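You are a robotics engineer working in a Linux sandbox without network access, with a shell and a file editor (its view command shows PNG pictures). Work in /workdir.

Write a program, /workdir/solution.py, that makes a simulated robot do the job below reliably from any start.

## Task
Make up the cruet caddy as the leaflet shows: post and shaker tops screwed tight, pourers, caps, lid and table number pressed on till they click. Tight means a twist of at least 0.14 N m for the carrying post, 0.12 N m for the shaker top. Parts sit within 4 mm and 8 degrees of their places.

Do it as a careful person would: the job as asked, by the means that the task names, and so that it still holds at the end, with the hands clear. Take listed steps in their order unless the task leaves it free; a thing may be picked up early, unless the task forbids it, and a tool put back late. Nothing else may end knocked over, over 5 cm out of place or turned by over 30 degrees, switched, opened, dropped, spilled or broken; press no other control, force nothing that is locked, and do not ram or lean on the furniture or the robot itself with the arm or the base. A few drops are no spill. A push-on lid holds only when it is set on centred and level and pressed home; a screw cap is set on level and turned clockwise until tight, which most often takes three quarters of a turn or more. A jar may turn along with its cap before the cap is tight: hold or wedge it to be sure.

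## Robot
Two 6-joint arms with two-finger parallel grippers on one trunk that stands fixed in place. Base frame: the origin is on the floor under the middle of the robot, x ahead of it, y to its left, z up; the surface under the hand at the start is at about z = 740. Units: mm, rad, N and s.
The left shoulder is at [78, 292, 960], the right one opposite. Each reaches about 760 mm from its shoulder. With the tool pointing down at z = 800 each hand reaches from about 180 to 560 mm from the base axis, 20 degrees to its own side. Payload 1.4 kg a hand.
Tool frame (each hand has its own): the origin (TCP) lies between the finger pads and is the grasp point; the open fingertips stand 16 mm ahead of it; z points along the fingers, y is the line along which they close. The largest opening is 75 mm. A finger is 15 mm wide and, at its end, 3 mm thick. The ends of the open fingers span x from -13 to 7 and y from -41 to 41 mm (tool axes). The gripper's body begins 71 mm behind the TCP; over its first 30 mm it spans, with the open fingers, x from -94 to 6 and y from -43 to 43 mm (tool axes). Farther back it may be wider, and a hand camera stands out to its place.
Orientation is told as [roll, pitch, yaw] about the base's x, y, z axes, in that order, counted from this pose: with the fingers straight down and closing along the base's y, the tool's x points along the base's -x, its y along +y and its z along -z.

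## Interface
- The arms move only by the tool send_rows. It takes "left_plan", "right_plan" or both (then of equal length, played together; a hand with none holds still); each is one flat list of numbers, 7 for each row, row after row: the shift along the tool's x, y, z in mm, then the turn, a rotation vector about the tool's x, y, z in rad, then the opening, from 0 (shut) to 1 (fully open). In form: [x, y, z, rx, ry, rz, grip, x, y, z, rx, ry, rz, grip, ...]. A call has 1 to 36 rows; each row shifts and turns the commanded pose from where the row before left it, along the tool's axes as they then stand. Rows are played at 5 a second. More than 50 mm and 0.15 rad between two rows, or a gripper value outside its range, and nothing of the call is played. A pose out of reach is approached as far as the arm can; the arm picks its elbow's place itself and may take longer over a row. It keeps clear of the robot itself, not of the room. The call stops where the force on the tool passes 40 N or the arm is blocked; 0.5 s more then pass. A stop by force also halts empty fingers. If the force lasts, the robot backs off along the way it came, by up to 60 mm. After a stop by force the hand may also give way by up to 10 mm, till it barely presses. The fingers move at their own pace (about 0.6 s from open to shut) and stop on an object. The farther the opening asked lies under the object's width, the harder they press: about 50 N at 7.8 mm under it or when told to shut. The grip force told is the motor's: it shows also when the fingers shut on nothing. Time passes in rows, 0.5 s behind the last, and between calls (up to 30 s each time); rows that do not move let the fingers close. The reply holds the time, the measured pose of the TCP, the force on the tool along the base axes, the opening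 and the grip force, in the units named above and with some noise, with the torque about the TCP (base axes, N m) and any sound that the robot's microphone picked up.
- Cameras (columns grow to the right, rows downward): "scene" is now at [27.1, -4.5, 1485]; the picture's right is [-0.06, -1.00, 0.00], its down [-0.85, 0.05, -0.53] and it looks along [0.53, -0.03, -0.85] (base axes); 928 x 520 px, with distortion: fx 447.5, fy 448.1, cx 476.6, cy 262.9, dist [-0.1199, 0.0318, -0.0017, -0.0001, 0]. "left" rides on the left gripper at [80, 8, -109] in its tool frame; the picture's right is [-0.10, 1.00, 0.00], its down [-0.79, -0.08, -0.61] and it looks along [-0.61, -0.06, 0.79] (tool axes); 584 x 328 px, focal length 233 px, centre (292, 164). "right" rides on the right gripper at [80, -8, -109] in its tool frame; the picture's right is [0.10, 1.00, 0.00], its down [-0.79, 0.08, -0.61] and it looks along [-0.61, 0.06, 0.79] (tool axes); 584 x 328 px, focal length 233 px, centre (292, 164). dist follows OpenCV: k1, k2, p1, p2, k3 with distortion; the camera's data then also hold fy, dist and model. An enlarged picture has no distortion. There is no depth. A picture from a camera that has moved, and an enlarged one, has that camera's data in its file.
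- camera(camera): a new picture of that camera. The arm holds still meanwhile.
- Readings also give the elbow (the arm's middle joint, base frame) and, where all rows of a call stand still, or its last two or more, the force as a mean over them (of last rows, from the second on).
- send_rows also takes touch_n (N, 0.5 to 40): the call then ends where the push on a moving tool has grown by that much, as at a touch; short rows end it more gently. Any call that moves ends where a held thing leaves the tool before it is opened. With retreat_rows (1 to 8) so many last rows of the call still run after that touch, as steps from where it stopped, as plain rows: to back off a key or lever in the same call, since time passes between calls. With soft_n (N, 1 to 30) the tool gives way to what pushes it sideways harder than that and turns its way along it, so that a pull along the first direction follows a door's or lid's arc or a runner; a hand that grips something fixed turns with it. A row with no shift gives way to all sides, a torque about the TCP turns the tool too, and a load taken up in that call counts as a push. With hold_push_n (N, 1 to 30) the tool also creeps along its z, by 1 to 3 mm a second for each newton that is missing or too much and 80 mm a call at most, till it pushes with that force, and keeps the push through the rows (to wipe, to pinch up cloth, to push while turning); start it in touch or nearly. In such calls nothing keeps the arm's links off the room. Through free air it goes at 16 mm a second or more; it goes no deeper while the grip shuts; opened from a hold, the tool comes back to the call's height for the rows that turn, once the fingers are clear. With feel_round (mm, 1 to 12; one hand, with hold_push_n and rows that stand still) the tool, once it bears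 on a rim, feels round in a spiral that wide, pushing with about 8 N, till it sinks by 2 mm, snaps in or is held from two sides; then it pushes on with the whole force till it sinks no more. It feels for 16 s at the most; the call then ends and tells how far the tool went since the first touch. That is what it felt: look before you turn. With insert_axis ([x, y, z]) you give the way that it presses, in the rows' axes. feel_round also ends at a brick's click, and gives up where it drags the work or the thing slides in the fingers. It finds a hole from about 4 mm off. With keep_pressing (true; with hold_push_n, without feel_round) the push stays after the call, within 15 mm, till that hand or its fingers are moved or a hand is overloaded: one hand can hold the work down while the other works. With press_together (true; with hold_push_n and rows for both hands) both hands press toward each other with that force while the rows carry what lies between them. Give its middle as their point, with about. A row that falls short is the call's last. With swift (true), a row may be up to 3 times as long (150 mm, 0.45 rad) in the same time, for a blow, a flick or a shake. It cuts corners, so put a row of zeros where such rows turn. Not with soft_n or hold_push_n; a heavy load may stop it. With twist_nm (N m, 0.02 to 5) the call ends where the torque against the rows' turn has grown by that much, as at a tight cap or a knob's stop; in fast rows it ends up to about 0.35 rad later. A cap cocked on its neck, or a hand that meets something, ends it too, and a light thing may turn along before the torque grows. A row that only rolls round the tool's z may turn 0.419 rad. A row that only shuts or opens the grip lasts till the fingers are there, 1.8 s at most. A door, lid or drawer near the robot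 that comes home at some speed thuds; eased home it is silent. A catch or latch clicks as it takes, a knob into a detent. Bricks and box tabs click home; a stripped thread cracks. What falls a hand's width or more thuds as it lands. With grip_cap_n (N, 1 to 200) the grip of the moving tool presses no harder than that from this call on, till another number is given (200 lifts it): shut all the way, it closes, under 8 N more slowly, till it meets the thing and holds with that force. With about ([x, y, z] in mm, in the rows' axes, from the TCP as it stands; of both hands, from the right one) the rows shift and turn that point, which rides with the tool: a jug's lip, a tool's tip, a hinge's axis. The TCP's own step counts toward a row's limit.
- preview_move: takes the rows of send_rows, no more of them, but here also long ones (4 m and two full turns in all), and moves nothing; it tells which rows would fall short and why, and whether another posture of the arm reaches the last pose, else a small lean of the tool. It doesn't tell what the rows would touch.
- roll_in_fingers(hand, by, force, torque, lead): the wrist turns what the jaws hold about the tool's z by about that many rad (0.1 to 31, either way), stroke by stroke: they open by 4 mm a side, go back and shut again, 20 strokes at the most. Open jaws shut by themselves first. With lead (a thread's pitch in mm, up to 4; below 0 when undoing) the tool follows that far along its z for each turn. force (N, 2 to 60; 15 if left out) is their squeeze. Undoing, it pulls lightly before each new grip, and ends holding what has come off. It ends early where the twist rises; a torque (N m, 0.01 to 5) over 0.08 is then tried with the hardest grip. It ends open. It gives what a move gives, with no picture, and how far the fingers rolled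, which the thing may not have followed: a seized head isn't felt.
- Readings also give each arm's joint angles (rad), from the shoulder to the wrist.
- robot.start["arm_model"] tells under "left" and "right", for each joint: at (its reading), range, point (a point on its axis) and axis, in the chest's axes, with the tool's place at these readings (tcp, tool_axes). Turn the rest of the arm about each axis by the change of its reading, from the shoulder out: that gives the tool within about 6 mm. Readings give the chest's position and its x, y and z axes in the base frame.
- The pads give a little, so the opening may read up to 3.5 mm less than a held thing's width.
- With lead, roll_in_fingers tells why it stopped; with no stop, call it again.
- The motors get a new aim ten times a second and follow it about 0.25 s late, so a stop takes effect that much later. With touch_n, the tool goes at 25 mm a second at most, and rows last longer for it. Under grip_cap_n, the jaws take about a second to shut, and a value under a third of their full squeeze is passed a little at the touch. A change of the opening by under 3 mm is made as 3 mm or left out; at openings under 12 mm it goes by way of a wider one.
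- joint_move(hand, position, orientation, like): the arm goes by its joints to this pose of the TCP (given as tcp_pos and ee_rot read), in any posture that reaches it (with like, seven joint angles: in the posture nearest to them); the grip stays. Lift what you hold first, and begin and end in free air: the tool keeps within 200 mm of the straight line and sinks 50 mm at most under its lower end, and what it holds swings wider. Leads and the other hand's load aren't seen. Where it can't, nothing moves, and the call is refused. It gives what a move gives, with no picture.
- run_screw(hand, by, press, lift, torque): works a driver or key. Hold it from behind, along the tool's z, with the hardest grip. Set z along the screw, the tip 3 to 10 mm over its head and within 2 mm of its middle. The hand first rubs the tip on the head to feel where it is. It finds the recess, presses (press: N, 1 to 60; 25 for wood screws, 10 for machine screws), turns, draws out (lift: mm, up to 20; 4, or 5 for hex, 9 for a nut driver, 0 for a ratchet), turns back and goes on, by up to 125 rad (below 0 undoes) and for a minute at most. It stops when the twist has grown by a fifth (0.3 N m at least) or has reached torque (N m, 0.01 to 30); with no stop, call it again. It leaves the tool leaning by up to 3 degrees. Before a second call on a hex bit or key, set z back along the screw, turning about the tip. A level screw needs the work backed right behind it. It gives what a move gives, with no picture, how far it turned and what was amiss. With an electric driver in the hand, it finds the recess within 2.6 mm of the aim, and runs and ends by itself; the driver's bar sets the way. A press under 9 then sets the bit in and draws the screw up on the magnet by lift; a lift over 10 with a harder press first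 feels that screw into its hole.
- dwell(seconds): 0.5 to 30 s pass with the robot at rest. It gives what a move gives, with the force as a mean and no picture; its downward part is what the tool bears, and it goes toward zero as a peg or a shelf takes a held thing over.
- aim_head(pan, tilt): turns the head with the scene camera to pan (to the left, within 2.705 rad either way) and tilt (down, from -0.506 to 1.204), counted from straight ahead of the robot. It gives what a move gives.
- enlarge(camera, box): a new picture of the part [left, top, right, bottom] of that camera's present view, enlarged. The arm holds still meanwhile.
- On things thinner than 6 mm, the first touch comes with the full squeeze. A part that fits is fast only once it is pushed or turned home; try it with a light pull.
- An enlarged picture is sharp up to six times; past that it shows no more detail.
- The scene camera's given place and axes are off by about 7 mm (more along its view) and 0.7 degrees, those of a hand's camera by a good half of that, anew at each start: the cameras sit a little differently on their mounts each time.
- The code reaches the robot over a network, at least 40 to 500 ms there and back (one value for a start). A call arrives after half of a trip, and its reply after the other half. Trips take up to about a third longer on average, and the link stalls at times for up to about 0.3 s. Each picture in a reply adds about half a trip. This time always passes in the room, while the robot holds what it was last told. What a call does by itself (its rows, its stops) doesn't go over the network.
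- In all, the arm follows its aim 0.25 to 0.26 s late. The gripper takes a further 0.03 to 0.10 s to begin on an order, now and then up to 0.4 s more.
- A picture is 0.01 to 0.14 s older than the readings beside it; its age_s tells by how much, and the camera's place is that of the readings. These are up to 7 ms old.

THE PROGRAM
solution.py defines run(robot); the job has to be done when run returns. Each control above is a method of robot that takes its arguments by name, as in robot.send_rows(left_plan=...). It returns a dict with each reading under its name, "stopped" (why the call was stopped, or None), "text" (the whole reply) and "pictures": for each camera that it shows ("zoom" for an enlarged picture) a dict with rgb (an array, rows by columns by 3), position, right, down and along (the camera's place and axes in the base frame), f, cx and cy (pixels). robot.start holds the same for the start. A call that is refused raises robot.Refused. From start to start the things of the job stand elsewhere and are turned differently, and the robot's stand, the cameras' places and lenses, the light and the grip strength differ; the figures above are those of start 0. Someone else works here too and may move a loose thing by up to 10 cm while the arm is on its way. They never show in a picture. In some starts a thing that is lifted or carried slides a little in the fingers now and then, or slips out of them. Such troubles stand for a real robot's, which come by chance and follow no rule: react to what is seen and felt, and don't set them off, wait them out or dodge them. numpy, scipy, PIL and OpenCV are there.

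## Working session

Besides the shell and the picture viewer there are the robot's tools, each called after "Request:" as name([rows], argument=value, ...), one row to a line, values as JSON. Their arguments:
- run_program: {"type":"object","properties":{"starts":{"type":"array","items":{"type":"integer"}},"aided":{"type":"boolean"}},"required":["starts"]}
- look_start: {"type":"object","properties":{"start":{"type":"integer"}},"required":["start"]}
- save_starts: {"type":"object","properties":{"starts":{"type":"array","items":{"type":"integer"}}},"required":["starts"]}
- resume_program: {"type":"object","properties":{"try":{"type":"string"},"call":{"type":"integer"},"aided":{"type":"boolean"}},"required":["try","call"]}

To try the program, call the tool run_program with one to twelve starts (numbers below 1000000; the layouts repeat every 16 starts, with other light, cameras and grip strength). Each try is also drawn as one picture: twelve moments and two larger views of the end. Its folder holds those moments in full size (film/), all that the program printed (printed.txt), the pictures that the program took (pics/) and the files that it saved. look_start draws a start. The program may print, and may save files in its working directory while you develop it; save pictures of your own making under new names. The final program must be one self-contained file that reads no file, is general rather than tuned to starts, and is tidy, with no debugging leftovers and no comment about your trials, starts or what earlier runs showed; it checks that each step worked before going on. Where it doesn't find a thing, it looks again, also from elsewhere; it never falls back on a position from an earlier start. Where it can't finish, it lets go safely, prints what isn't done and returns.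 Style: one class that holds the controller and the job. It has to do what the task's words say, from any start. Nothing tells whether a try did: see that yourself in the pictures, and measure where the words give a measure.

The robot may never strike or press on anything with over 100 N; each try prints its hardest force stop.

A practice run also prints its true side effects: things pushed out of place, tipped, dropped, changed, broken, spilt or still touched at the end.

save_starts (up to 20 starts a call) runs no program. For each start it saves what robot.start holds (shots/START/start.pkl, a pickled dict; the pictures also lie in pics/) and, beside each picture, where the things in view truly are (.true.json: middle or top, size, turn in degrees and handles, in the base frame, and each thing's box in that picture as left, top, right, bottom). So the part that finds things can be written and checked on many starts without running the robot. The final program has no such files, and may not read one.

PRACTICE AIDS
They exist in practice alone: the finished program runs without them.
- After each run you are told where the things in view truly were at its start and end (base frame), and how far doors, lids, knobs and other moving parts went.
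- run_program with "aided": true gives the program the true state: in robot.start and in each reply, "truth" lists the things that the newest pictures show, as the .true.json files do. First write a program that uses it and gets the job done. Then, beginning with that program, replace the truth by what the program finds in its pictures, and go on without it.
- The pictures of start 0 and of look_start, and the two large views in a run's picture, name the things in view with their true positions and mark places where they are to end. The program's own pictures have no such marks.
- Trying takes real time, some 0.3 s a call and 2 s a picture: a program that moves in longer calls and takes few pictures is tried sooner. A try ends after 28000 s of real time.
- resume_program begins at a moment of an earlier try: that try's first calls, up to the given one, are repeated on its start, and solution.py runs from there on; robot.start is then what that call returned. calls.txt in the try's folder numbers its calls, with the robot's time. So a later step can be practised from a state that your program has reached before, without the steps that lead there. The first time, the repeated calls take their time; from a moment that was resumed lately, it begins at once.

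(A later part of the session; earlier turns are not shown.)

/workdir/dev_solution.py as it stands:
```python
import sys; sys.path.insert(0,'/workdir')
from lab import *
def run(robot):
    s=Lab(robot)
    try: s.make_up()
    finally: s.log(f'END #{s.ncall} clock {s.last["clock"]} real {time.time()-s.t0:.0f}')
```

Request:
resume_program(try="052_start80", call=1335, aided=true)

```text
start 80: the program crashed; ended at 1866 s after 20 calls; force stops 0; side effects: cruet pepper is still touched; picture: runs/062_start80/film.png
truly, at the start (base frame, mm): cruet caddy block middle [440.0, 117.0, 761.0], turned -3.0 degrees; ceramic oil cruet middle [513.0, 350.0, 796.0], turned -136.0 degrees; ceramic vinegar cruet middle [651.0, 146.0, 796.0], turned 83.0 degrees; salt shaker middle [507.0, 520.0, 771.0], turned -100.0 degrees; pepper shaker middle [668.0, 269.0, 771.0], turned -124.0 degrees; toothpick pot middle [326.0, 256.0, 774.0], turned 72.0 degrees; napkin pack middle [679.0, 76.0, 782.0], turned -168.0 degrees; tapas menu middle [675.0, -120.0, 806.0], turned -117.0 degrees; carrying post middle [557.0, -383.0, 818.0], turned -91.0 degrees; table number middle [333.0, -435.0, 752.0], turned 167.0 degrees; steel pourer middle [480.0, -51.0, 751.0], turned -61.0 degrees; pourer cap middle [489.0, -239.0, 747.0], turned 79.0 degrees; steel pourer middle [662.0, -255.0, 751.0], turned 69.0 degrees; pourer cap middle [344.0, -281.0, 747.0], turned 25.0 degrees; shaker top middle [517.0, 242.0, 749.0], turned -98.0 degrees; shaker top middle [339.0, 440.0, 749.0], turned 41.0 degrees
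truly, at the end (base frame, mm): cruet caddy block middle [439.0, 117.0, 761.0], turned -2.0 degrees; ceramic oil cruet middle [365.0, 127.0, 808.0], turned 166.0 degrees; ceramic vinegar cruet middle [516.0, 122.0, 808.0], turned 25.0 degrees; salt shaker middle [363.0, 65.0, 783.0], turned -138.0 degrees; pepper shaker middle [517.0, 62.0, 786.0], turned 92.0 degrees; toothpick pot middle [439.0, 62.0, 786.0], turned -12.0 degrees; napkin pack middle [386.0, 180.0, 794.0], turned 178.0 degrees; tapas menu middle [500.0, 170.0, 814.0], turned 178.0 degrees; carrying post middle [440.0, 125.0, 844.0], turned -30.0 degrees; table number middle [440.0, 125.0, 919.0], turned -73.0 degrees; steel pourer middle [516.0, 122.0, 878.0], turned -134.0 degrees; pourer cap middle [365.0, 127.0, 901.0], turned -152.0 degrees; steel pourer middle [365.0, 127.0, 878.0], turned -108.0 degrees; pourer cap middle [516.0, 122.0, 901.0], turned -118.0 degrees; shaker top middle [525.0, 65.0, 819.0], turned 146.0 degrees; shaker top middle [339.0, 440.0, 749.0], turned 41.0 degrees
send_ [0.3 -0.4 -1.3 0.1 -0.1 0.2] F [-0.3, 0.2, 2.0] w 33.3 
send_ [-7.9 0.8 -8.9 -1.6 0.5 0.8] F [2.6, -8.2, 20.5] w 33.3 
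send_ [-6.7 -0.7 -10.8 -2.6  0.3 -0.1] F [6.7, 2.1, 1.7] w 33.0 stopped in row 2 (right hand): the torque grew by the amount asked; the commanded pose is now the measured one
dwell [-1.  3.1 -3.4 -1.5 -1.6 -0. ] F [-4.9, -6.4, 3.3] w 33.0 
send_ [-1.9 3. -2.4 -1.8 -1.9 0.1] F [-7.6, -6.4, -0.2] w 33.0 
send_ [-2.7 5. -2. -1.5 -2.  0.4] F [-6.2, -3.7, -1.1] w 45.0 
dwell [-2.7 5.1 -2. -1.5 -2.  0.4] F [-6.3, -4.2, -1.5] w 45.0 

send_ [-3.1 -0.5 -6.3 -0.7 0.4 0.1] F [-2.4, -2.2, -0.6] w 0.0 
send_ [-15.8  0.  -4.9 -0.5  3.8 -0. ] F [-5.0, -3.3, -0.1] w 45.0 
Traceback (most recent call last):
  File "solution.py", line 15, in run
    s.grip(h,t); force=-16*Z+5*unit((s.things['block'].pose[:3,3]-t.pose[:3,3])*[1,1,0]); s.bear(h,a.reading,PINCH,force)
    ~~~~~~^^^^^
  File "/workdir/lab.py", line 66, in grip
    try: super().grip(h,t)
         ~~~~~~~~~~~~^^^^^
  File "src", line 2055, in grip
dev.Setback: the fingers missed the top 1
```

```bash
cd /workdir && ls && wc -l src/*.py && cat mode.sh && df -h . | tail -1
```

```text
__pycache__
bak
cal1.py
cal2.py
dev.py
dev_solution.py
drop_solution.py
ed.py
fall.py
feas.py
kin0.py
lab.py
lay.py
lg.sh
lib.py
map.py
mock.py
mode.sh
mont.py
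pecks.py
pics
py
rect.py
rect2.py
rect3.py
refine.py
res.sh
runs
shots
show.py
side.py
slides.py
solution.py
src
start0
tmp
why.py
   101 src/a_head.py
    68 src/b_shapes.py
    84 src/b_table.py
   424 src/c_vision.py
   277 src/d_arm.py
   130 src/e_grasp.py
   238 src/f_belief.py
   224 src/g_motion.py
   312 src/h_plan.py
   138 src/i_look.py
   342 src/j_skills.py
    67 src/k_screw.py
   148 src/l_survey.py
   153 src/m_job.py
     2 src/z_run.py
  2708 total
# mode.sh dev|final : what solution.py is
cd /workdir
if [ "$1" = dev ]; then cp dev_solution.py solution.py; else cat src/[a-z]_*.py > solution.py; python3 -m py_compile solution.py; wc -l solution.py; fi
/dev/vda        252G   15G   67G  18% /
```

```bash
cd /workdir && cat src/g_motion.py
```

```text
    # ---- Moving -------------------------------------------------------------------------------

    def play(self, hand, aims, **options):
        """Sends the rows that take the arm's aim through these poses; a row that falls short counts as a stop."""
        arm = self.arms[hand]
        for part in np.array_split(within_reach(arm.side, np.array(aims)), (len(aims) + 35) // 36):
            steps = step_between(np.eye(4), inverse(np.array([arm.aim, *part[:-1]])) @ part)
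            steps /= np.max([np.linalg.norm(steps[:, :3], axis=1) / 49.9, np.linalg.norm(steps[:, 3:], axis=1) / 0.149,
                             np.ones(len(steps))], 0)[:, None]
            rows = np.c_[steps, np.full(len(part), arm.opening / FULLY_OPEN)]
            reply = self.call("send_rows", **{hand + "_plan": rows.ravel().tolist()}, **options)
            if reply["stopped"]:
                arm.aim = arm.reading
                self.call("dwell", seconds=0.5)
                break
            short = re.search(r"row (\d+):.*short by ([\d.]+) mm and ([\d.]+) rad", reply["text"])
            if short:
                reply["stopped"], steps = "out of reach", steps[:int(short[1])]
                missed = np.hypot(float(short[2]), 150 * float(short[3]))
                steps[-1] *= 1 - missed / max(np.linalg.norm(steps[-1] * ROW_WEIGHTS), missed, 0.1)
            for step in steps:
                arm.aim = arm.aim @ nudged(np.eye(4), step)
            if short:
                break
        if arm.held:
            self.mind_load(arm, arm.held)
        return reply

    def mind_load(self, arm, thing):
        """Tells from the opening whether the load is gone, or has slid down till the pads hold a thinner piece."""
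        if arm.width < 1.3:
            arm.held = None
            self.put(thing.name, thing.rest, spread([3, 3, 0.3], [0.2, 0.2, 4])).lead = 0.0 if is_turned(thing) else np.inf
            raise Setback(f"the {thing.name} slipped out of the fingers")
        if is_turned(thing) and arm.width < thing.gripped - 2.5:
            holds = inverse(self.tool(thing.hand)) @ shift(np.outer(np.arange(60), -Z)) @ thing.pose
            misses = np.abs(girth(thing.shape, inverse(holds)) - arm.width - 0.7)
            thing.in_hand, thing.gripped = holds[np.maximum(misses, 1.5).argmin()], arm.width
            thing.pose = self.thing_pose(thing)
            self.unsettle(thing, 4)
            raise Setback(f"the {thing.name} has slid in the fingers")

    def width_at(self, hand, thing):
        """How wide a thing is where a hand's pads are."""
        return float(girth(thing.shape, inverse(thing.pose) @ self.tool(hand)))

    def follow(self, hand, way, pace, force=np.zeros(3), **options):
        """Moves the true tool along a way, aiming ahead by the joints' friction and by a force to push with."""
        arm = self.arms[hand]
        readings = self.reading_for(hand, way)
        readings[0] = arm.reading
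        readings = np.array([arm.reading, *paced(arm.side, readings, pace)])
        joints = stray_slopes(arm.side, readings)[..., :6]
        damped = np.linalg.pinv(joints * ROW_WEIGHTS[:, None], rcond=1e-3) * ROW_WEIGHTS
        leads = [damped[0] @ step_between(arm.reading, arm.aim)]
        for slopes, step in zip(damped[1:], step_between(readings[:-1], readings[1:])):
            leads.append(np.clip(leads[-1] + 5 * slopes @ step, -FRICTION, FRICTION))
        aims = bent(arm.side, readings, leads + leads_for_push(arm.side, readings, PINCH, force))[1:]
        reply = self.play(hand, aims, **options)
        if len(aims) > 3 and not (force.any() or options or reply["stopped"]):
            miss = step_between(readings[-1], arm.reading)
            arm.aim = nudged(arm.aim, miss * np.clip(way_length(readings[-1], arm.reading) / 6, 0.3, 1))
        return reply

    def glide(self, hand, target, pace=14.0, **options):
        return self.follow(hand, straight(self.tool(hand), target), pace, **options)

    def settle(self, hand, target, point=np.zeros(3), within=0.6):
        """Corrects the tool's place till a point of its frame is where the target pose wants it."""
        arm = self.arms[hand]
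        for _ in range(5):
            step = step_between(self.tool(hand) @ shift(point), target @ shift(point))
            if np.linalg.norm(step[:3] * [1, 1, 0.4]) < within and np.linalg.norm(step[3:]) < DEG:
                return
            step[3:] *= np.linalg.norm(step[3:]) > 0.5 * DEG and way_length(arm.reading, arm.aim) < 12
            self.play(hand, [nudged(arm.aim @ shift(point), step) @ shift(-point)])

    def lower(self, hand, target, point, steered):
        """Steps down to the target, steering over the first mm, till it bears; tells the height that is left."""
        arm = self.arms[hand]
        gap = lambda: step_between(self.tool(hand) @ shift(point), target @ shift(point))
        height, sunk, least, push = -gap()[2], 0.0, 5.0, 0.0
        while -gap()[2] > 0.7 and sunk - (height + gap()[2]) < 6:
            step = gap() * 0.7 * (height + gap()[2] < steered)
            step[3:] = 0
            step[2] = -1.5 if height + gap()[2] < steered + 3 else -2.5
            sunk -= step[2]
            reply = self.play(hand, [nudged(arm.aim, step)])
            push = reply[hand + "_force"][2]
            least = min(least, push)
            if reply["stopped"] or push > max(least, 0) + 9:
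                break
        return FLEX * max(push - 8, 0) - gap()[2]

    def bear(self, hand, rest, point, force):
        """Eases the aim to where a point of the tool, held at a reading, pushes with a force."""
        arm = self.arms[hand]
        aim = bent(arm.side, rest, leads_for_push(arm.side, rest, point, force))
        return self.play(hand, straight(arm.aim, aim)[1:])

    def ease(self, hand):
        """Takes the push off."""
        self.bear(hand, self.arms[hand].reading, PINCH, np.zeros(3))

    def press(self, hand, point, most):
        """Pushes straight down, ever harder till it clicks, and eases off."""
        arm = self.arms[hand]
        rest = arm.reading
        for force in np.arange(6, most + 10, 4):
            if self.clicked:
                break
            reply = self.bear(hand, rest, point, -force * Z)
            if reply["stopped"] or reply[hand + "_force"][2] > most or way_length(rest, arm.reading) > 14 + force:
                break
        self.bear(hand, rest, point, np.zeros(3))

    def set_opening(self, hand, opening, **options):
        arm = self.arms[hand]
        arm.opening = float(np.clip(opening, 0, FULLY_OPEN))
        return self.play(hand, [arm.aim], **options)

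    def room(self, hand, tools):
        """The gap from an arm and its load to everything else, at each pose; none beyond the arm's reach."""
        arm = self.arms[hand]
        centres, radii = arm_balls(arm.side, tools, max(arm.width, arm.opening))
        if arm.held:
            balls = shape_balls(arm.held.shape)
            centres = np.concatenate([centres, carry(tools @ arm.held.in_hand, balls[:, :3])], 1)
            radii = np.r_[radii, balls[:, 3]]
        gaps = gap_to([thing for thing in self.things.values() if thing.hand != hand], centres, radii, 50.0)
        other = OTHER[hand]
        near, sizes = arm_balls(SIDES[other], self.tool(other)[None], self.arms[other].width)
        apart = gaps_between(centres[:, radii > 5], radii[radii > 5], near[0, sizes > 5], sizes[sizes > 5])
        gaps = np.min([gaps, (centres[..., 2] - radii).min(-1) - self.floor, apart - 12], 0)
        least = min(leeway(arm.side, arm.reading) - 0.02, 0)
        return np.where(leeway(arm.side, self.reading_for(hand, tools, 2)) > least, gaps, -np.inf)

    def unease(self, hand, tools):
        return awkwardness(SIDES[hand], self.reading_for(hand, tools, 2))

    def leg(self, hand, start, end):
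        """The way between two poses; a load that is upright at both stays so."""
        arm = self.arms[hand]
        way = swing(arm.side, start, end)
        if arm.held and min((pose @ arm.held.in_hand)[2, 2] for pose in (start, end)) > 0.99:
            way[1:-1] = levelled(way[1:-1] @ arm.held.in_hand) @ inverse(arm.held.in_hand)
        return way

    def vias(self, hand, start, goal, margin):
        """Random free poses to go by: off the direct way, then off it with any load aslant, then near its ends."""
        chosen = []
        for way, up, lean in ((self.leg(hand, start, goal), 260, 0.0), (swing(SIDES[hand], start, goal), 200, 0.3),
                              (np.array([start, goal]), 110, 0.5)):
            moves = self.random.uniform([-170, -110, 0, -lean, -lean, -0.6], [70, 110, up, lean, lean, 0.6], (150, 6))
            poses = nudged(way[self.random.integers(len(way), size=len(moves))], moves)
            chosen.append(poses[self.room(hand, poses) > margin + 4][:20])
        return np.concatenate(chosen)

    def find_way(self, hand, goal, margin):
        """The shortest way found that keeps the margin; near its ends and straight up from them it may keep less."""
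        ends, load = np.array([self.tool(hand), goal]), self.arms[hand].held
        lifts, gaps = shift(np.outer([0, 30, 60, 100, 140, 190], Z)), self.room(hand, ends) - 1
        nodes = np.concatenate([lifts @ ends[0], lifts @ goal, self.vias(hand, *ends, margin)])
        lengths = way_length(nodes[:, None], nodes[None]) + 40 + 40 * self.unease(hand, nodes)
        if load and is_upright(load):
            lengths += 1000 * angle_between((nodes @ load.in_hand)[:, :3, 2], Z)
        lengths[:, self.room(hand, nodes) < min(margin, *gaps)] = 0
        ways, last = {}, len(lifts)
        for _ in range(300):
            before = dijkstra(lengths, indices=0, return_predecessors=True)[1]
            if before[last] < 0:
                return None
            chain = [last]
            while chain[0] != 0:
                chain.insert(0, before[chain[0]])
            for i, j in zip(chain, chain[1:]):
                if (i, j) not in ways:
                    upward = i // last == j // last < 2
                    way = ways[i, j] = (straight(nodes[i], nodes[j]) if upward else self.leg(hand, nodes[i], nodes[j]))[1:]
                    needs = gaps[i // last] if upward else (gaps + 0.25 * way_length(way[:, None], ends)).min(1)
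                    if not np.all(self.room(hand, way) > np.minimum(needs, margin)):
                        lengths[i, j] = lengths[j, i] = 0
                        break
            else:
                return np.concatenate([ends[:1]] + [ways[pair] for pair in zip(chain, chain[1:])])
        return None

    def edge_away(self, hand):
        """Moves a hand that is hemmed in to the roomiest pose nearby."""
        start = self.tool(hand)
        ends = nudged(start, self.random.uniform(-1, 1, (200, 6)) * [50, 50, 35, 0.15, 0.15, 0.15] + np.r_[15 * Z, 0 * Z])
        worths = self.room(hand, ends) + 60 * np.minimum(leeway(SIDES[hand], self.reading_for(hand, ends, 2)), 0.3)
        need = min(self.room(hand, start[None])[0] - 1.5, 6)
        for end in ends[np.argsort(-worths)]:
            if self.room(hand, straight(start, end)).min() > need:
                return self.glide(hand, end, 6.0)

    def travel(self, hand, goal):
        """Goes to a pose by the roomiest way, slowly where it is narrow."""
        self.hand = hand
        for margin in (30, 20, 13, 8, 5):
            if margin < 15 and self.room(hand, self.tool(hand)[None])[0] < 15:
                self.edge_away(hand)
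            way = self.find_way(hand, goal, margin)
            if way is not None:
                paces = self.room(hand, way[1:]) / (1.2 + overstretch(SIDES[hand], self.reading_for(hand, way[1:])))
                paces = np.clip(minimum_filter(paces, 5), 8, 26 if self.arms[hand].held else 40)
                if self.follow(hand, way, paces)["stopped"] or way_length(self.tool(hand), goal) > 40:
                    self.edge_away(hand)
                    raise Setback(f"the {hand} arm did not get where it was going")
                return
        raise Setback(f"no free way for the {hand} arm")

    def is_parked(self, hand):
        return np.linalg.norm((self.arms[hand].reading - parked_tool(SIDES[hand]))[:3, 3]) < 40

    def park(self, hand):
        """Takes a hand aside, out of the head's view; a load stays upright."""
        home, load = parked_tool(SIDES[hand]), self.arms[hand].held
        if load and is_upright(load):
            homes = shift(home[:3, 3]) @ SPINS @ shift(-inverse(load.in_hand)[:3, 3]) @ inverse(load.in_hand)
            home = homes[leeway(SIDES[hand], homes).argmax()]
        if not self.is_parked(hand):
            self.travel(hand, nudged(home, self.stray(hand, home)))
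```

```bash
cd /workdir && cat src/k_screw.py
```

```text
    # ---- Screwing -----------------------------------------------------------------------------

    def circle(self, thing, arc, start, end):
        return levelled(thing.pose) @ turn(Z, np.linspace(start, end, int(abs(end - start) / 0.06) + 2)) @ arc.grasp

    def arc_angle(self, thing, arc):
        """Where on its arc the hand is."""
        spin = inverse(levelled(thing.pose)) @ self.tool(arc.hand) @ inverse(arc.grasp)
        middle = (arc.start + arc.end) / 2
        return middle + wrapped(heading(spin[:3, 0]) - middle)

    def twist(self, thing, arc, force, torque, pace):
        """Turns the gripped part clockwise to the end of the arc; tells whether the torque stopped it first."""
        hand, seat, (pitch, length) = arc.hand, self.seats[thing.name], THREADS[thing.kind]
        start = self.arc_angle(thing, arc)
        self.bear(hand, self.arms[hand].reading, PINCH, force)
        way = self.circle(thing, arc, start, arc.end)
        way = shift((self.tool(hand)[2, 3] - way[0, 2, 3]) * Z) @ way
        stopped = self.follow(hand, way, pace, force, twist_nm=torque)["stopped"]
        before, seat.turned = seat.turned, seat.turned + start - self.arc_angle(thing, arc)
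        sunk = np.minimum(np.array([before, seat.turned]) * pitch / (2 * np.pi), length)
        thing.pose = shift((sunk[0] - sunk[1]) * Z) @ thing.pose
        return "torque" in str(stopped)

    def stroke(self, thing, arc, late, again):
        """One stroke, so many rad after the thread should have ended; tells whether the torque stopped it.

        Near the end a shaker is wedged in its hole, so that it does not turn along.
        """
        hand, force, torque = arc.hand, -12.0 * Z, 0.3 if again else 0.2
        if thing.kind == "top":
            torque = 0.2 if late < 5 else 0.16
            if late + arc.start - arc.end > -0.6:
                force = -16 * Z + 5 * unit((self.things["block"].pose[:3, 3] - thing.pose[:3, 3]) * [1, 1, 0])
        self.follow(hand, self.circle(thing, arc, self.arc_angle(thing, arc), arc.start), 24.0)
        self.see_landmarks(self.picture(hand))
        self.locate(self.close_up(hand, [thing], 15), thing, (0, 3))
        self.settle(hand, self.circle(thing, arc, arc.start, arc.end)[0], PINCH, 0.9)
        self.grip(hand, thing)
        stopped = self.twist(thing, arc, force, torque, 8.0 if again else 14.0)
        self.ease(hand)
        self.set_opening(hand, arc.opening)
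        self.jostle(self.things["block"], BLOCK_SLIDE)
        self.jostle(thing, spread(0.4, 0.3))
        return stopped

    def screw(self, thing):
        """Turns a part that sits on its thread clockwise till the torque has stopped two strokes running."""
        seat, (pitch, length), arc = self.seats[thing.name], THREADS[thing.kind], self.best_arc(thing)
        whole, stops = 2 * np.pi * length / pitch, 0
        if not self.reach(arc.hand, thing, turn(Z, arc.way_in) @ arc.grasp, arc.opening):
            raise Setback(f"the {thing.name} has moved")
        for _ in range(int((max(whole - seat.turned, 0) + 7) / (arc.start - arc.end)) + 4):
            stops = stops + 1 if self.stroke(thing, arc, seat.turned - whole, stops > 0) else 0
            seat.fast = stops >= 2 and seat.turned > whole - 0.35
            if seat.fast:
                break
        self.follow(arc.hand, self.circle(thing, arc, self.arc_angle(thing, arc), arc.way_in), 24.0)
        self.withdraw(arc.hand)
        self.jostle(thing, spread([0, 0, 1.5], 0))
        if not seat.fast:
            self.inspect(thing)
            if self.offset(thing)[2, 3] > -0.4 * length:
                thing.base = None
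                raise Setback(f"the {thing.name} has not taken the thread")
            seat.fast = stops >= 2 and self.offset(thing)[2, 3] < 1.2 - length
```

```bash
cd /workdir && cat src/j_skills.py
```

```text
    # ---- Taking and setting down --------------------------------------------------------------

    def hover_near(self, hand, target, points):
        """A roomy pose with a free straight way to the target, from which the points are seen if possible."""
        self.target = target
        ups, backs = np.array(list(product((0, 15, 30, 50, 75, 105, 140, 180), (0, 25, 50, 80)))).T
        hovers = shift(np.outer(ups, Z)) @ target @ shift(np.outer(backs, -Z))
        gaps, need = self.room(hand, hovers), min(self.room(hand, target[None])[0] - 2, 4)
        blockers = [thing for thing in self.things.values() if thing.hand is None]
        seen = np.array([in_sight(self.hand_view(hand, hover), points, blockers).mean() for hover in hovers])
        costs = way_length(hovers, target) / 100 - 2 * seen + 4 * np.maximum(1 - gaps / 22, 0) + 0.6 * self.unease(hand, hovers)
        for i in np.argsort(costs):
            if gaps[i] > 6 and self.room(hand, straight(hovers[i], target)).min() > need:
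                return hovers[i]
        raise Setback(f"no free approach for the {hand} arm")

    def withdraw(self, hand):
        """Backs the hand away from what it has worked on."""
        tool = self.tool(hand)
        try:
            self.glide(hand, self.hover_near(hand, tool, carry(tool, [3 * FINGERTIP * Z])), 10.0)
        except Setback:
            self.edge_away(hand)

    def lost(self, thing, how):
        """The setback when a thing is not met where it was thought to be; a loose part has to be found anew."""
        if thing.name in SEATS and not (thing.hand or thing.base):
            self.forget(thing)
        return Setback(how)

    def reach(self, hand, thing, grasp, opening, point=PINCH):
        """Brings the tool to a pose at a thing, by sight; stops short where the thing has moved."""
        arm, planned = self.arms[hand], thing.pose @ grasp
        target = lambda: thing.pose @ grasp
        if not thing.hand:
            self.park(OTHER[hand])
        arm.opening = min(opening, FULLY_OPEN)
        marks = carry(thing.pose, thing.shape.rim + unit(thing.shape.rim - thing.shape.middle) * 3)
        self.travel(hand, self.hover_near(hand, planned, marks))
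        self.see_landmarks(self.picture(hand), ("block", "stand"))
        if thing.name in self.handled and thing.lead < np.inf:
            self.look_anew(hand, thing)
        for short, margin in ((12, 20), (0, 8)):
            if self.locate(self.close_up(hand, [thing], margin), thing) is False and not (
                    self.look_anew(hand, thing) or self.locate(self.close_up("scene", [thing], margin), thing, (0,))):
                raise self.lost(thing, f"the {thing.name} is not where it was")
            if way_length(planned, target()) > 45:
                return False
            back = self.tool(hand)[:3, 3] - target()[:3, 3]
            self.glide(hand, shift(unit(back) * min(short, np.linalg.norm(back))) @ target(), 6.0 + short / 1.5)
        self.settle(hand, target(), point, 0.9)
        return True

    def grip(self, hand, thing):
        opening = self.arms[hand].opening
        self.set_opening(hand, 0)
        if not 1.3 < self.arms[hand].width < self.width_at(hand, thing) + 7:
            self.set_opening(hand, opening)
            raise self.lost(thing, f"the fingers missed the {thing.name}")

    def attach(self, hand, thing):
        """Notes that the pads hold a thing and have centred it; too wide an opening tells that it is still askew."""
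        tool = self.tool(hand)
        slopes = in_axes(tool).T @ (self.thing_slopes(thing) - lever(tool, thing.pose) @ self.tool_slopes(hand))
        held = inverse(tool) @ thing.pose
        pinch = shift(held[:3, 3] + held[:3, 2] * np.dot(PINCH - held[:3, 3], held[:3, 2]) if is_turned(thing)
                      else PINCH - held[:3, 1] * np.dot(PINCH - held[:3, 3], held[:3, 1]))
        across = unit(Y - held[:3, 2] * held[1, 2]) if is_turned(thing) else held[:3, 1] * np.sign(held[1, 1])
        askew = max(self.arms[hand].width - self.width_at(hand, thing) - 0.5, 0) / 10
        centring = np.r_[-pinch[1, 3] * Y, unit(np.cross(across, Y)) * max(angle_between(across, Y) - askew, 0)]
        thing.hand, thing.base, thing.in_hand = hand, None, nudged(pinch, centring) @ inverse(pinch) @ held
        to_origin = lever(pinch, held)
        rocking = 0.6 if is_turned(thing) else 1.5
        noise = spread(np.array([0.7, 0.3, 0.7]) + 3 * askew, np.array([rocking, 1.2, rocking]) + 18 * askew)
        self.redefine(thing.name, to_origin @ np.diag([1, 0, 1, 0, 1, 0]) @ lever(held, pinch) @ slopes,
                      to_origin @ noise @ to_origin.T)
        thing.pose, thing.gripped, self.arms[hand].held = self.thing_pose(thing), self.arms[hand].width, thing
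        thing.riders += [self.things.pop(rider.name).name for rider in self.stack_on(thing)[1:]]

    def take(self, thing, move):
        """Picks a thing up and looks how it sits in the fingers."""
        hand = move.hand
        if self.reach(hand, thing, move.pick, girth(thing.shape, move.pick) + 18):
            self.handled.add(thing.name)
            thing.rest = thing.pose
            self.grip(hand, thing)
            self.attach(hand, thing)
            self.glide(hand, shift(26 * Z) @ self.tool(hand), 6.0)
            self.locate(self.close_up(hand, [thing]), thing)

    def shove(self, thing, move):
        """Moves a thing over the table with the shut fingertips: from behind it, or after a dip, pressing on its top."""
        hand, force = move.hand, -5.0 * Z * bool(move.dip)
        if self.reach(hand, thing, move.pick, 0, FINGERTIP * Z):
            self.handled.add(thing.name)
            for step in -move.dip * Z, move.stroke:
                self.glide(hand, shift(step) @ self.tool(hand), 3.0, force=force)
            thing.pose = shift(move.slide) @ thing.pose
            self.unsettle(thing, 8)
            self.glide(hand, shift(10 * Z - 6 * unit(move.slide) * (not move.dip)) @ self.tool(hand), 6.0)
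            self.withdraw(hand)
            if not self.locate(self.close_up(hand, [thing], 40), thing):
                self.forget(thing)

    def drag(self, block, slide):
        """Draws the empty block over the table by its stud."""
        stud, (grasps, _, costs) = shift(self.seats["post"].place * [1, 1, 0]), pressing_poses(BLOCK_TOP + 2.5)
        ends = shift([0 * slide, slide]) @ block.pose @ stud
        hand, index, spin = self.best_contact(block, ends, grasps, costs, np.full(len(grasps), 26.0))
        if self.reach(hand, block, stud @ spin @ grasps[index], 26.0):
            self.grip(hand, block)
            start = self.tool(hand)
            self.glide(hand, shift(slide) @ start, 4.0)
            self.ease(hand)
            block.pose = shift((self.tool(hand) - start)[:3, 3] * [1, 1, 0]) @ block.pose
            self.jostle(block, spread([4, 4, 0], [0, 0, 5]))
            self.set_opening(hand, 26.0)
            self.withdraw(hand)
        self.take_stock(["block"])

    def hand_over(self, thing, move):
        """Holds the load out and has the other hand take it."""
        giver, taker = move.hand, OTHER[move.hand]
        self.travel(giver, move.goal @ move.grasp)
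        self.see_landmarks(self.picture(giver))
        self.locate(self.close_up(giver, [thing]), thing, (1, 4, 12))
        if self.reach(taker, thing, move.onward, girth(thing.shape, move.onward) + 18):
            self.grip(taker, thing)
            self.attach(taker, thing)
            self.arms[giver].held = None
            self.set_opening(giver, self.arms[giver].width + 22)
            self.withdraw(giver)
            self.locate(self.close_up(taker, [thing]), thing, (1, 4, 12))
        self.park(OTHER[thing.hand])

    def let_go(self, hand, pose, noise, base=None):
        """Opens the fingers, notes the load at rest and backs away."""
        arm = self.arms[hand]
        thing, arm.held = arm.held, None
        self.ease(hand)
        self.set_opening(hand, arm.width + 11)
        self.put(thing.name, pose, noise, base)
        while thing.riders:
            self.put_on_seat(thing.riders.pop(0))
        self.withdraw(hand)

    def put_down(self, thing, goal):
        """Sets the load down on the table."""
        hand = thing.hand
        above = lambda gap: shift(gap * Z) @ goal @ inverse(thing.in_hand)
        self.travel(hand, self.hover_near(hand, above(20), goal[None, :3, 3]))
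        self.see_landmarks(self.picture(hand))
        self.locate(self.close_up(hand, [thing]), thing, (1, 4, 12))
        self.glide(hand, above(20))
        self.glide(hand, above(6), 6.0)
        self.lower(hand, above(-9), PINCH, 0)
        pose = shift((thing.pose[:3, 3] - goal[:3, 3]) * [1, 1, 0]) @ goal
        self.let_go(hand, pose, spread([2, 2, 0.1], [0.05, 0.05, 3]))

    # ---- Fitting ------------------------------------------------------------------------------

    def look_at_fit(self, thing, base, cameras, sizes):
        """Corrects the poses of a load and of what it is to sit on; tells how many of the cameras saw both."""
        self.see_landmarks(self.picture(thing.hand))
        seen, both = [], 0
        for camera in cameras:
            if camera == OTHER[thing.hand]:
                self.see_landmarks(self.picture(camera))
            view = self.close_up(camera, [thing] if base.name == "block" else [thing, base], 15 if base.name == "block" else 8)
            seen.append(self.locate(view, base, (0, 3)))
            both += bool(self.locate(view, thing, sizes) and seen[-1])
        if False in seen and True not in seen:
            raise Setback(f"the {base.name} is not where it was")
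        return both

    def witness(self, thing, base):
        """Brings the free hand's camera to where it sees a load and its place from the side, if it can."""
        hand, foot = OTHER[thing.hand], thing.pose[:3, 3]
        ray = unit(foot - self.whole_view(thing.hand).pose[:3, 3])
        blockers = [other for other in self.blockers(self.cameras[hand]) if other.name != hand + " fingers"]

        def worth(tool):
            view = self.hand_view(hand, tool)
            sight = foot - view.pose[:3, 3]
            shares = [len(contour(view, part, blockers, 1.0)[0]) / (len(contour(view, part, (), 1.0)[0]) + 20) for part in (thing, base)]
            return np.prod(shares) * np.linalg.norm(np.cross(unit(sight), ray)) / (np.linalg.norm(sight) + 200)

        tools = np.concatenate([self.viewpoints(hand, foot, distances, 45)[:30] for distances in ((100, 250), (250, 420))])
        try:
            if len(tools):
                self.travel(hand, max(tools, key=worth))
        except Setback as setback:
            print(setback)
        self.hand = thing.hand

    def hook_in(self, thing, rim):
        """Dips one corner of a flat load, which is over its slot's rim, slides it to the slot's end and levels it."""
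        hand, half = thing.hand, thing.shape.rim[:, 0].max()

        def tool(end, lean, inset, height):
            return (shift(height * Z) @ rim @ shift(end * (half - inset) * X) @ turn(Y, end * lean) @ shift(-end * half * X)
                    @ inverse(thing.in_hand))

        obstacles = [other for other in self.things.values() if other is not thing]
        choices = list(product((-1, 1), (0.17, 0.11, 0.0)))
        costs = self.pose_costs(hand, np.array([tool(*choice, 4, -8) for choice in choices]), thing.gripped, obstacles, 12.0)
        end, lean = choices[(np.minimum(costs, 99) - 40 * np.array(choices)[:, 1]).argmin()]
        inset, depth, corner = 24 * lean, 60 * lean, carry(thing.in_hand, end * half * X)
        self.glide(hand, tool(end, lean, inset, 4), 6.0)
        self.settle(hand, tool(end, lean, inset, 3.5), corner)
        if self.lower(hand, tool(end, lean, inset, -depth), corner, 5) > 2.5:
            return False
        at_end, level = tool(end, lean, -8 * lean, -depth), tool(end, 0, -4 * lean, -0.7 * depth)
        reply = self.follow(hand, np.concatenate([straight(self.tool(hand), at_end), straight(at_end, level)]), 3.0)
        return reply[hand + "_force"][2] < 13

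    def sink(self, thing, home):
        """Lowers the load from just over its rim, with a light push where it sticks; tells how far it stays up."""
        hand, entry, foot = thing.hand, self.seats[thing.name].entry, thing.in_hand[:3, 3]
        above = lambda gap: shift(gap * Z) @ home @ inverse(thing.in_hand)
        if is_turned(thing):
            self.settle(hand, above(entry + 3.5), foot)
        elif not self.hook_in(thing, shift(entry * Z) @ home):
            return entry
        for steered in (5 * is_turned(thing), 0, 0):
            left = self.lower(hand, above(-2), foot, steered) - 2
            if self.clicked or left < min(entry - 4, 4):
                break
            self.press(hand, foot, 6)
            if left + step_between(thing.pose, home)[2] < 1.5:
                break
        return left

    def insert(self, thing, goal):
        """Brings the load over its place and lowers it, trying round about till it goes in."""
        hand, seat = thing.hand, self.seats[thing.name]
        base, cameras = self.things[seat.base], [hand, "scene"]
        place = inverse(base.pose) @ goal
        above = lambda gap: shift((seat.entry + gap) * Z) @ base.pose @ place @ inverse(thing.in_hand)
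        marks = carry(goal, sunflower(8, 25, 35) + (seat.entry + 3) * Z)
        self.travel(hand, self.hover_near(hand, above(14), marks))
        self.look_at_fit(thing, base, cameras, (1, 4, 12))
        self.glide(hand, above(14))
        for count, (along, across) in enumerate(PECKS[:max(len(PECKS) - 3 * len(self.shunned), 4)]):
            self.glide(hand, above(5), 6.0)
            self.settle(hand, above(5), thing.in_hand[:3, 3], 1.5)
            if (self.look_at_fit(thing, base, cameras, (0.5, 4, 12)) < 2 or count) and len(cameras) == 2:
                self.witness(thing, base)
                cameras.append(OTHER[hand])
                self.look_at_fit(thing, base, cameras[::-1], (0.5, 4, 12))
            doubtful = thing.pose[:3, 3] - self.whole_view(hand).pose[:3, 3] if is_turned(thing) else goal[:3, 1]
            doubtful = unit(doubtful * [1, 1, 0])
            left = self.sink(thing, shift(along * doubtful + across * np.cross(Z, doubtful)) @ base.pose @ place)
            if self.clicked or is_turned(thing) and left < min(seat.entry - 4, 4):
                return
            self.ease(hand)
            if left < seat.entry - 2:
                self.jostle(self.things["block"], BLOCK_SLIDE)
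                self.look_at_fit(thing, base, cameras, (2, 5, 12))
                off = self.offset(thing)
                if off[2, 3] < min(0.45 * seat.entry, 7) and angle_between(off[:3, 2], Z) < 10 * DEG:
                    return
            self.glide(hand, shift(max(above(5)[2, 3] - self.tool(hand)[2, 3], 5) * Z) @ self.tool(hand), 4.0)
            self.jostle(self.things["block"], BLOCK_SLIDE)
        raise Setback(f"the {thing.name} does not go in")

    def set_in_place(self, thing, goal):
        """Puts the load in its place, and presses it home if the grip can."""
        hand, seat = thing.hand, self.seats[thing.name]
        place = inverse(self.things[seat.base].pose) @ goal
        seat.turned, seat.fast = 0.0, False
        self.insert(thing, goal)
        if thing.kind in PRESSES and not self.clicked:
            self.press(hand, thing.in_hand[:3, 3], PRESSES[thing.kind][0])
        self.jostle(self.things["block"], BLOCK_SLIDE)
        self.let_go(hand, self.things[seat.base].pose @ place, spread([0.8, 0.8, 1.0], 1.5), seat.base)

    def put_on_seat(self, name):
        """Notes a part in its place, as far down as it has been screwed."""
        seat, (pitch, length) = self.seats[name], THREADS.get(KINDS[name], (0, 0))
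        sunk = np.clip(seat.turned * pitch / (2 * np.pi), 0, length)
        return self.put(name, self.seat_pose(name, self.things) @ shift(-sunk * Z), spread(1.5, 2), seat.base)

    def offset(self, thing):
        """A part's pose as told from its seat."""
        return inverse(self.seat_pose(thing.name, self.things)) @ thing.pose

    def sits(self, thing):
        off, lowest = self.offset(thing), -THREADS.get(thing.kind, (0, 0))[1] - 4
        return np.hypot(*off[:2, 3]) < 5 and lowest < off[2, 3] < 5 and angle_between(off[:3, 2], Z) < 9 * DEG

    def inspect(self, thing):
        """Checks by sight, from up to three sides, that a part sits in its place.

        If not, the part under it is checked first. The lowest that is amiss is a loose part again, unless it is fast.
        """
        seen = []
        for side in range(3):
            if side:
                points = carry(thing.pose, thing.shape.rim + 5 * unit(thing.shape.rim - thing.shape.middle))
                self.go_to_see(points, np.ones(len(points)), (60, 200))
            self.see_landmarks(self.picture(self.hand))
            seen += [self.locate(self.close_up(camera, [thing], 15), thing, (0, 4, 12)) for camera in (self.hand, "scene")]
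            if True in seen[-2:] and self.sits(thing):
                return
        gone = False in seen and True not in seen
        if thing.base in SEATS and (gone or not self.sits(thing)):
            self.inspect(self.things[thing.base])
        if gone:
            self.forget(thing)
        elif self.sits(thing):
            return
        elif self.seats[thing.name].fast:
            self.put_on_seat(thing.name)
        else:
            thing.base = None
            for rider in self.stack_on(thing)[1:]:
                self.put_on_seat(rider.name)
        raise Setback(f"the {thing.name} does not sit in its place")

    def press_home(self, thing, gripped):
        """Presses a part that sits loose till it clicks: with the fingertips, or gripped anew."""
        if gripped:
            grasps, costs = standing_grasps(thing.kind)
            points, openings = np.tile(PINCH, (len(grasps), 1)), girth(thing.shape, grasps) + 12
        else:
            grasps, points, costs = pressing_poses(PRESSES[thing.kind][1])
            openings = np.full(len(grasps), PRESSES[thing.kind][2])
        hand, index, spin = self.best_contact(thing, thing.pose[None], grasps, costs, openings, 25.0)
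        grasp, point, opening = spin @ grasps[index], points[index], openings[index]
        if not self.reach(hand, thing, shift((0 if gripped else 4) * Z) @ grasp, opening, point):
            raise Setback(f"the {thing.name} has moved")
        if gripped:
            self.grip(hand, thing)
        else:
            self.lower(hand, shift(-8 * Z) @ thing.pose @ grasp, point, 3)
        self.press(hand, point, 32)
        self.ease(hand)
        self.set_opening(hand, opening)
        self.jostle(self.things["block"], BLOCK_SLIDE)
        self.withdraw(hand)
```

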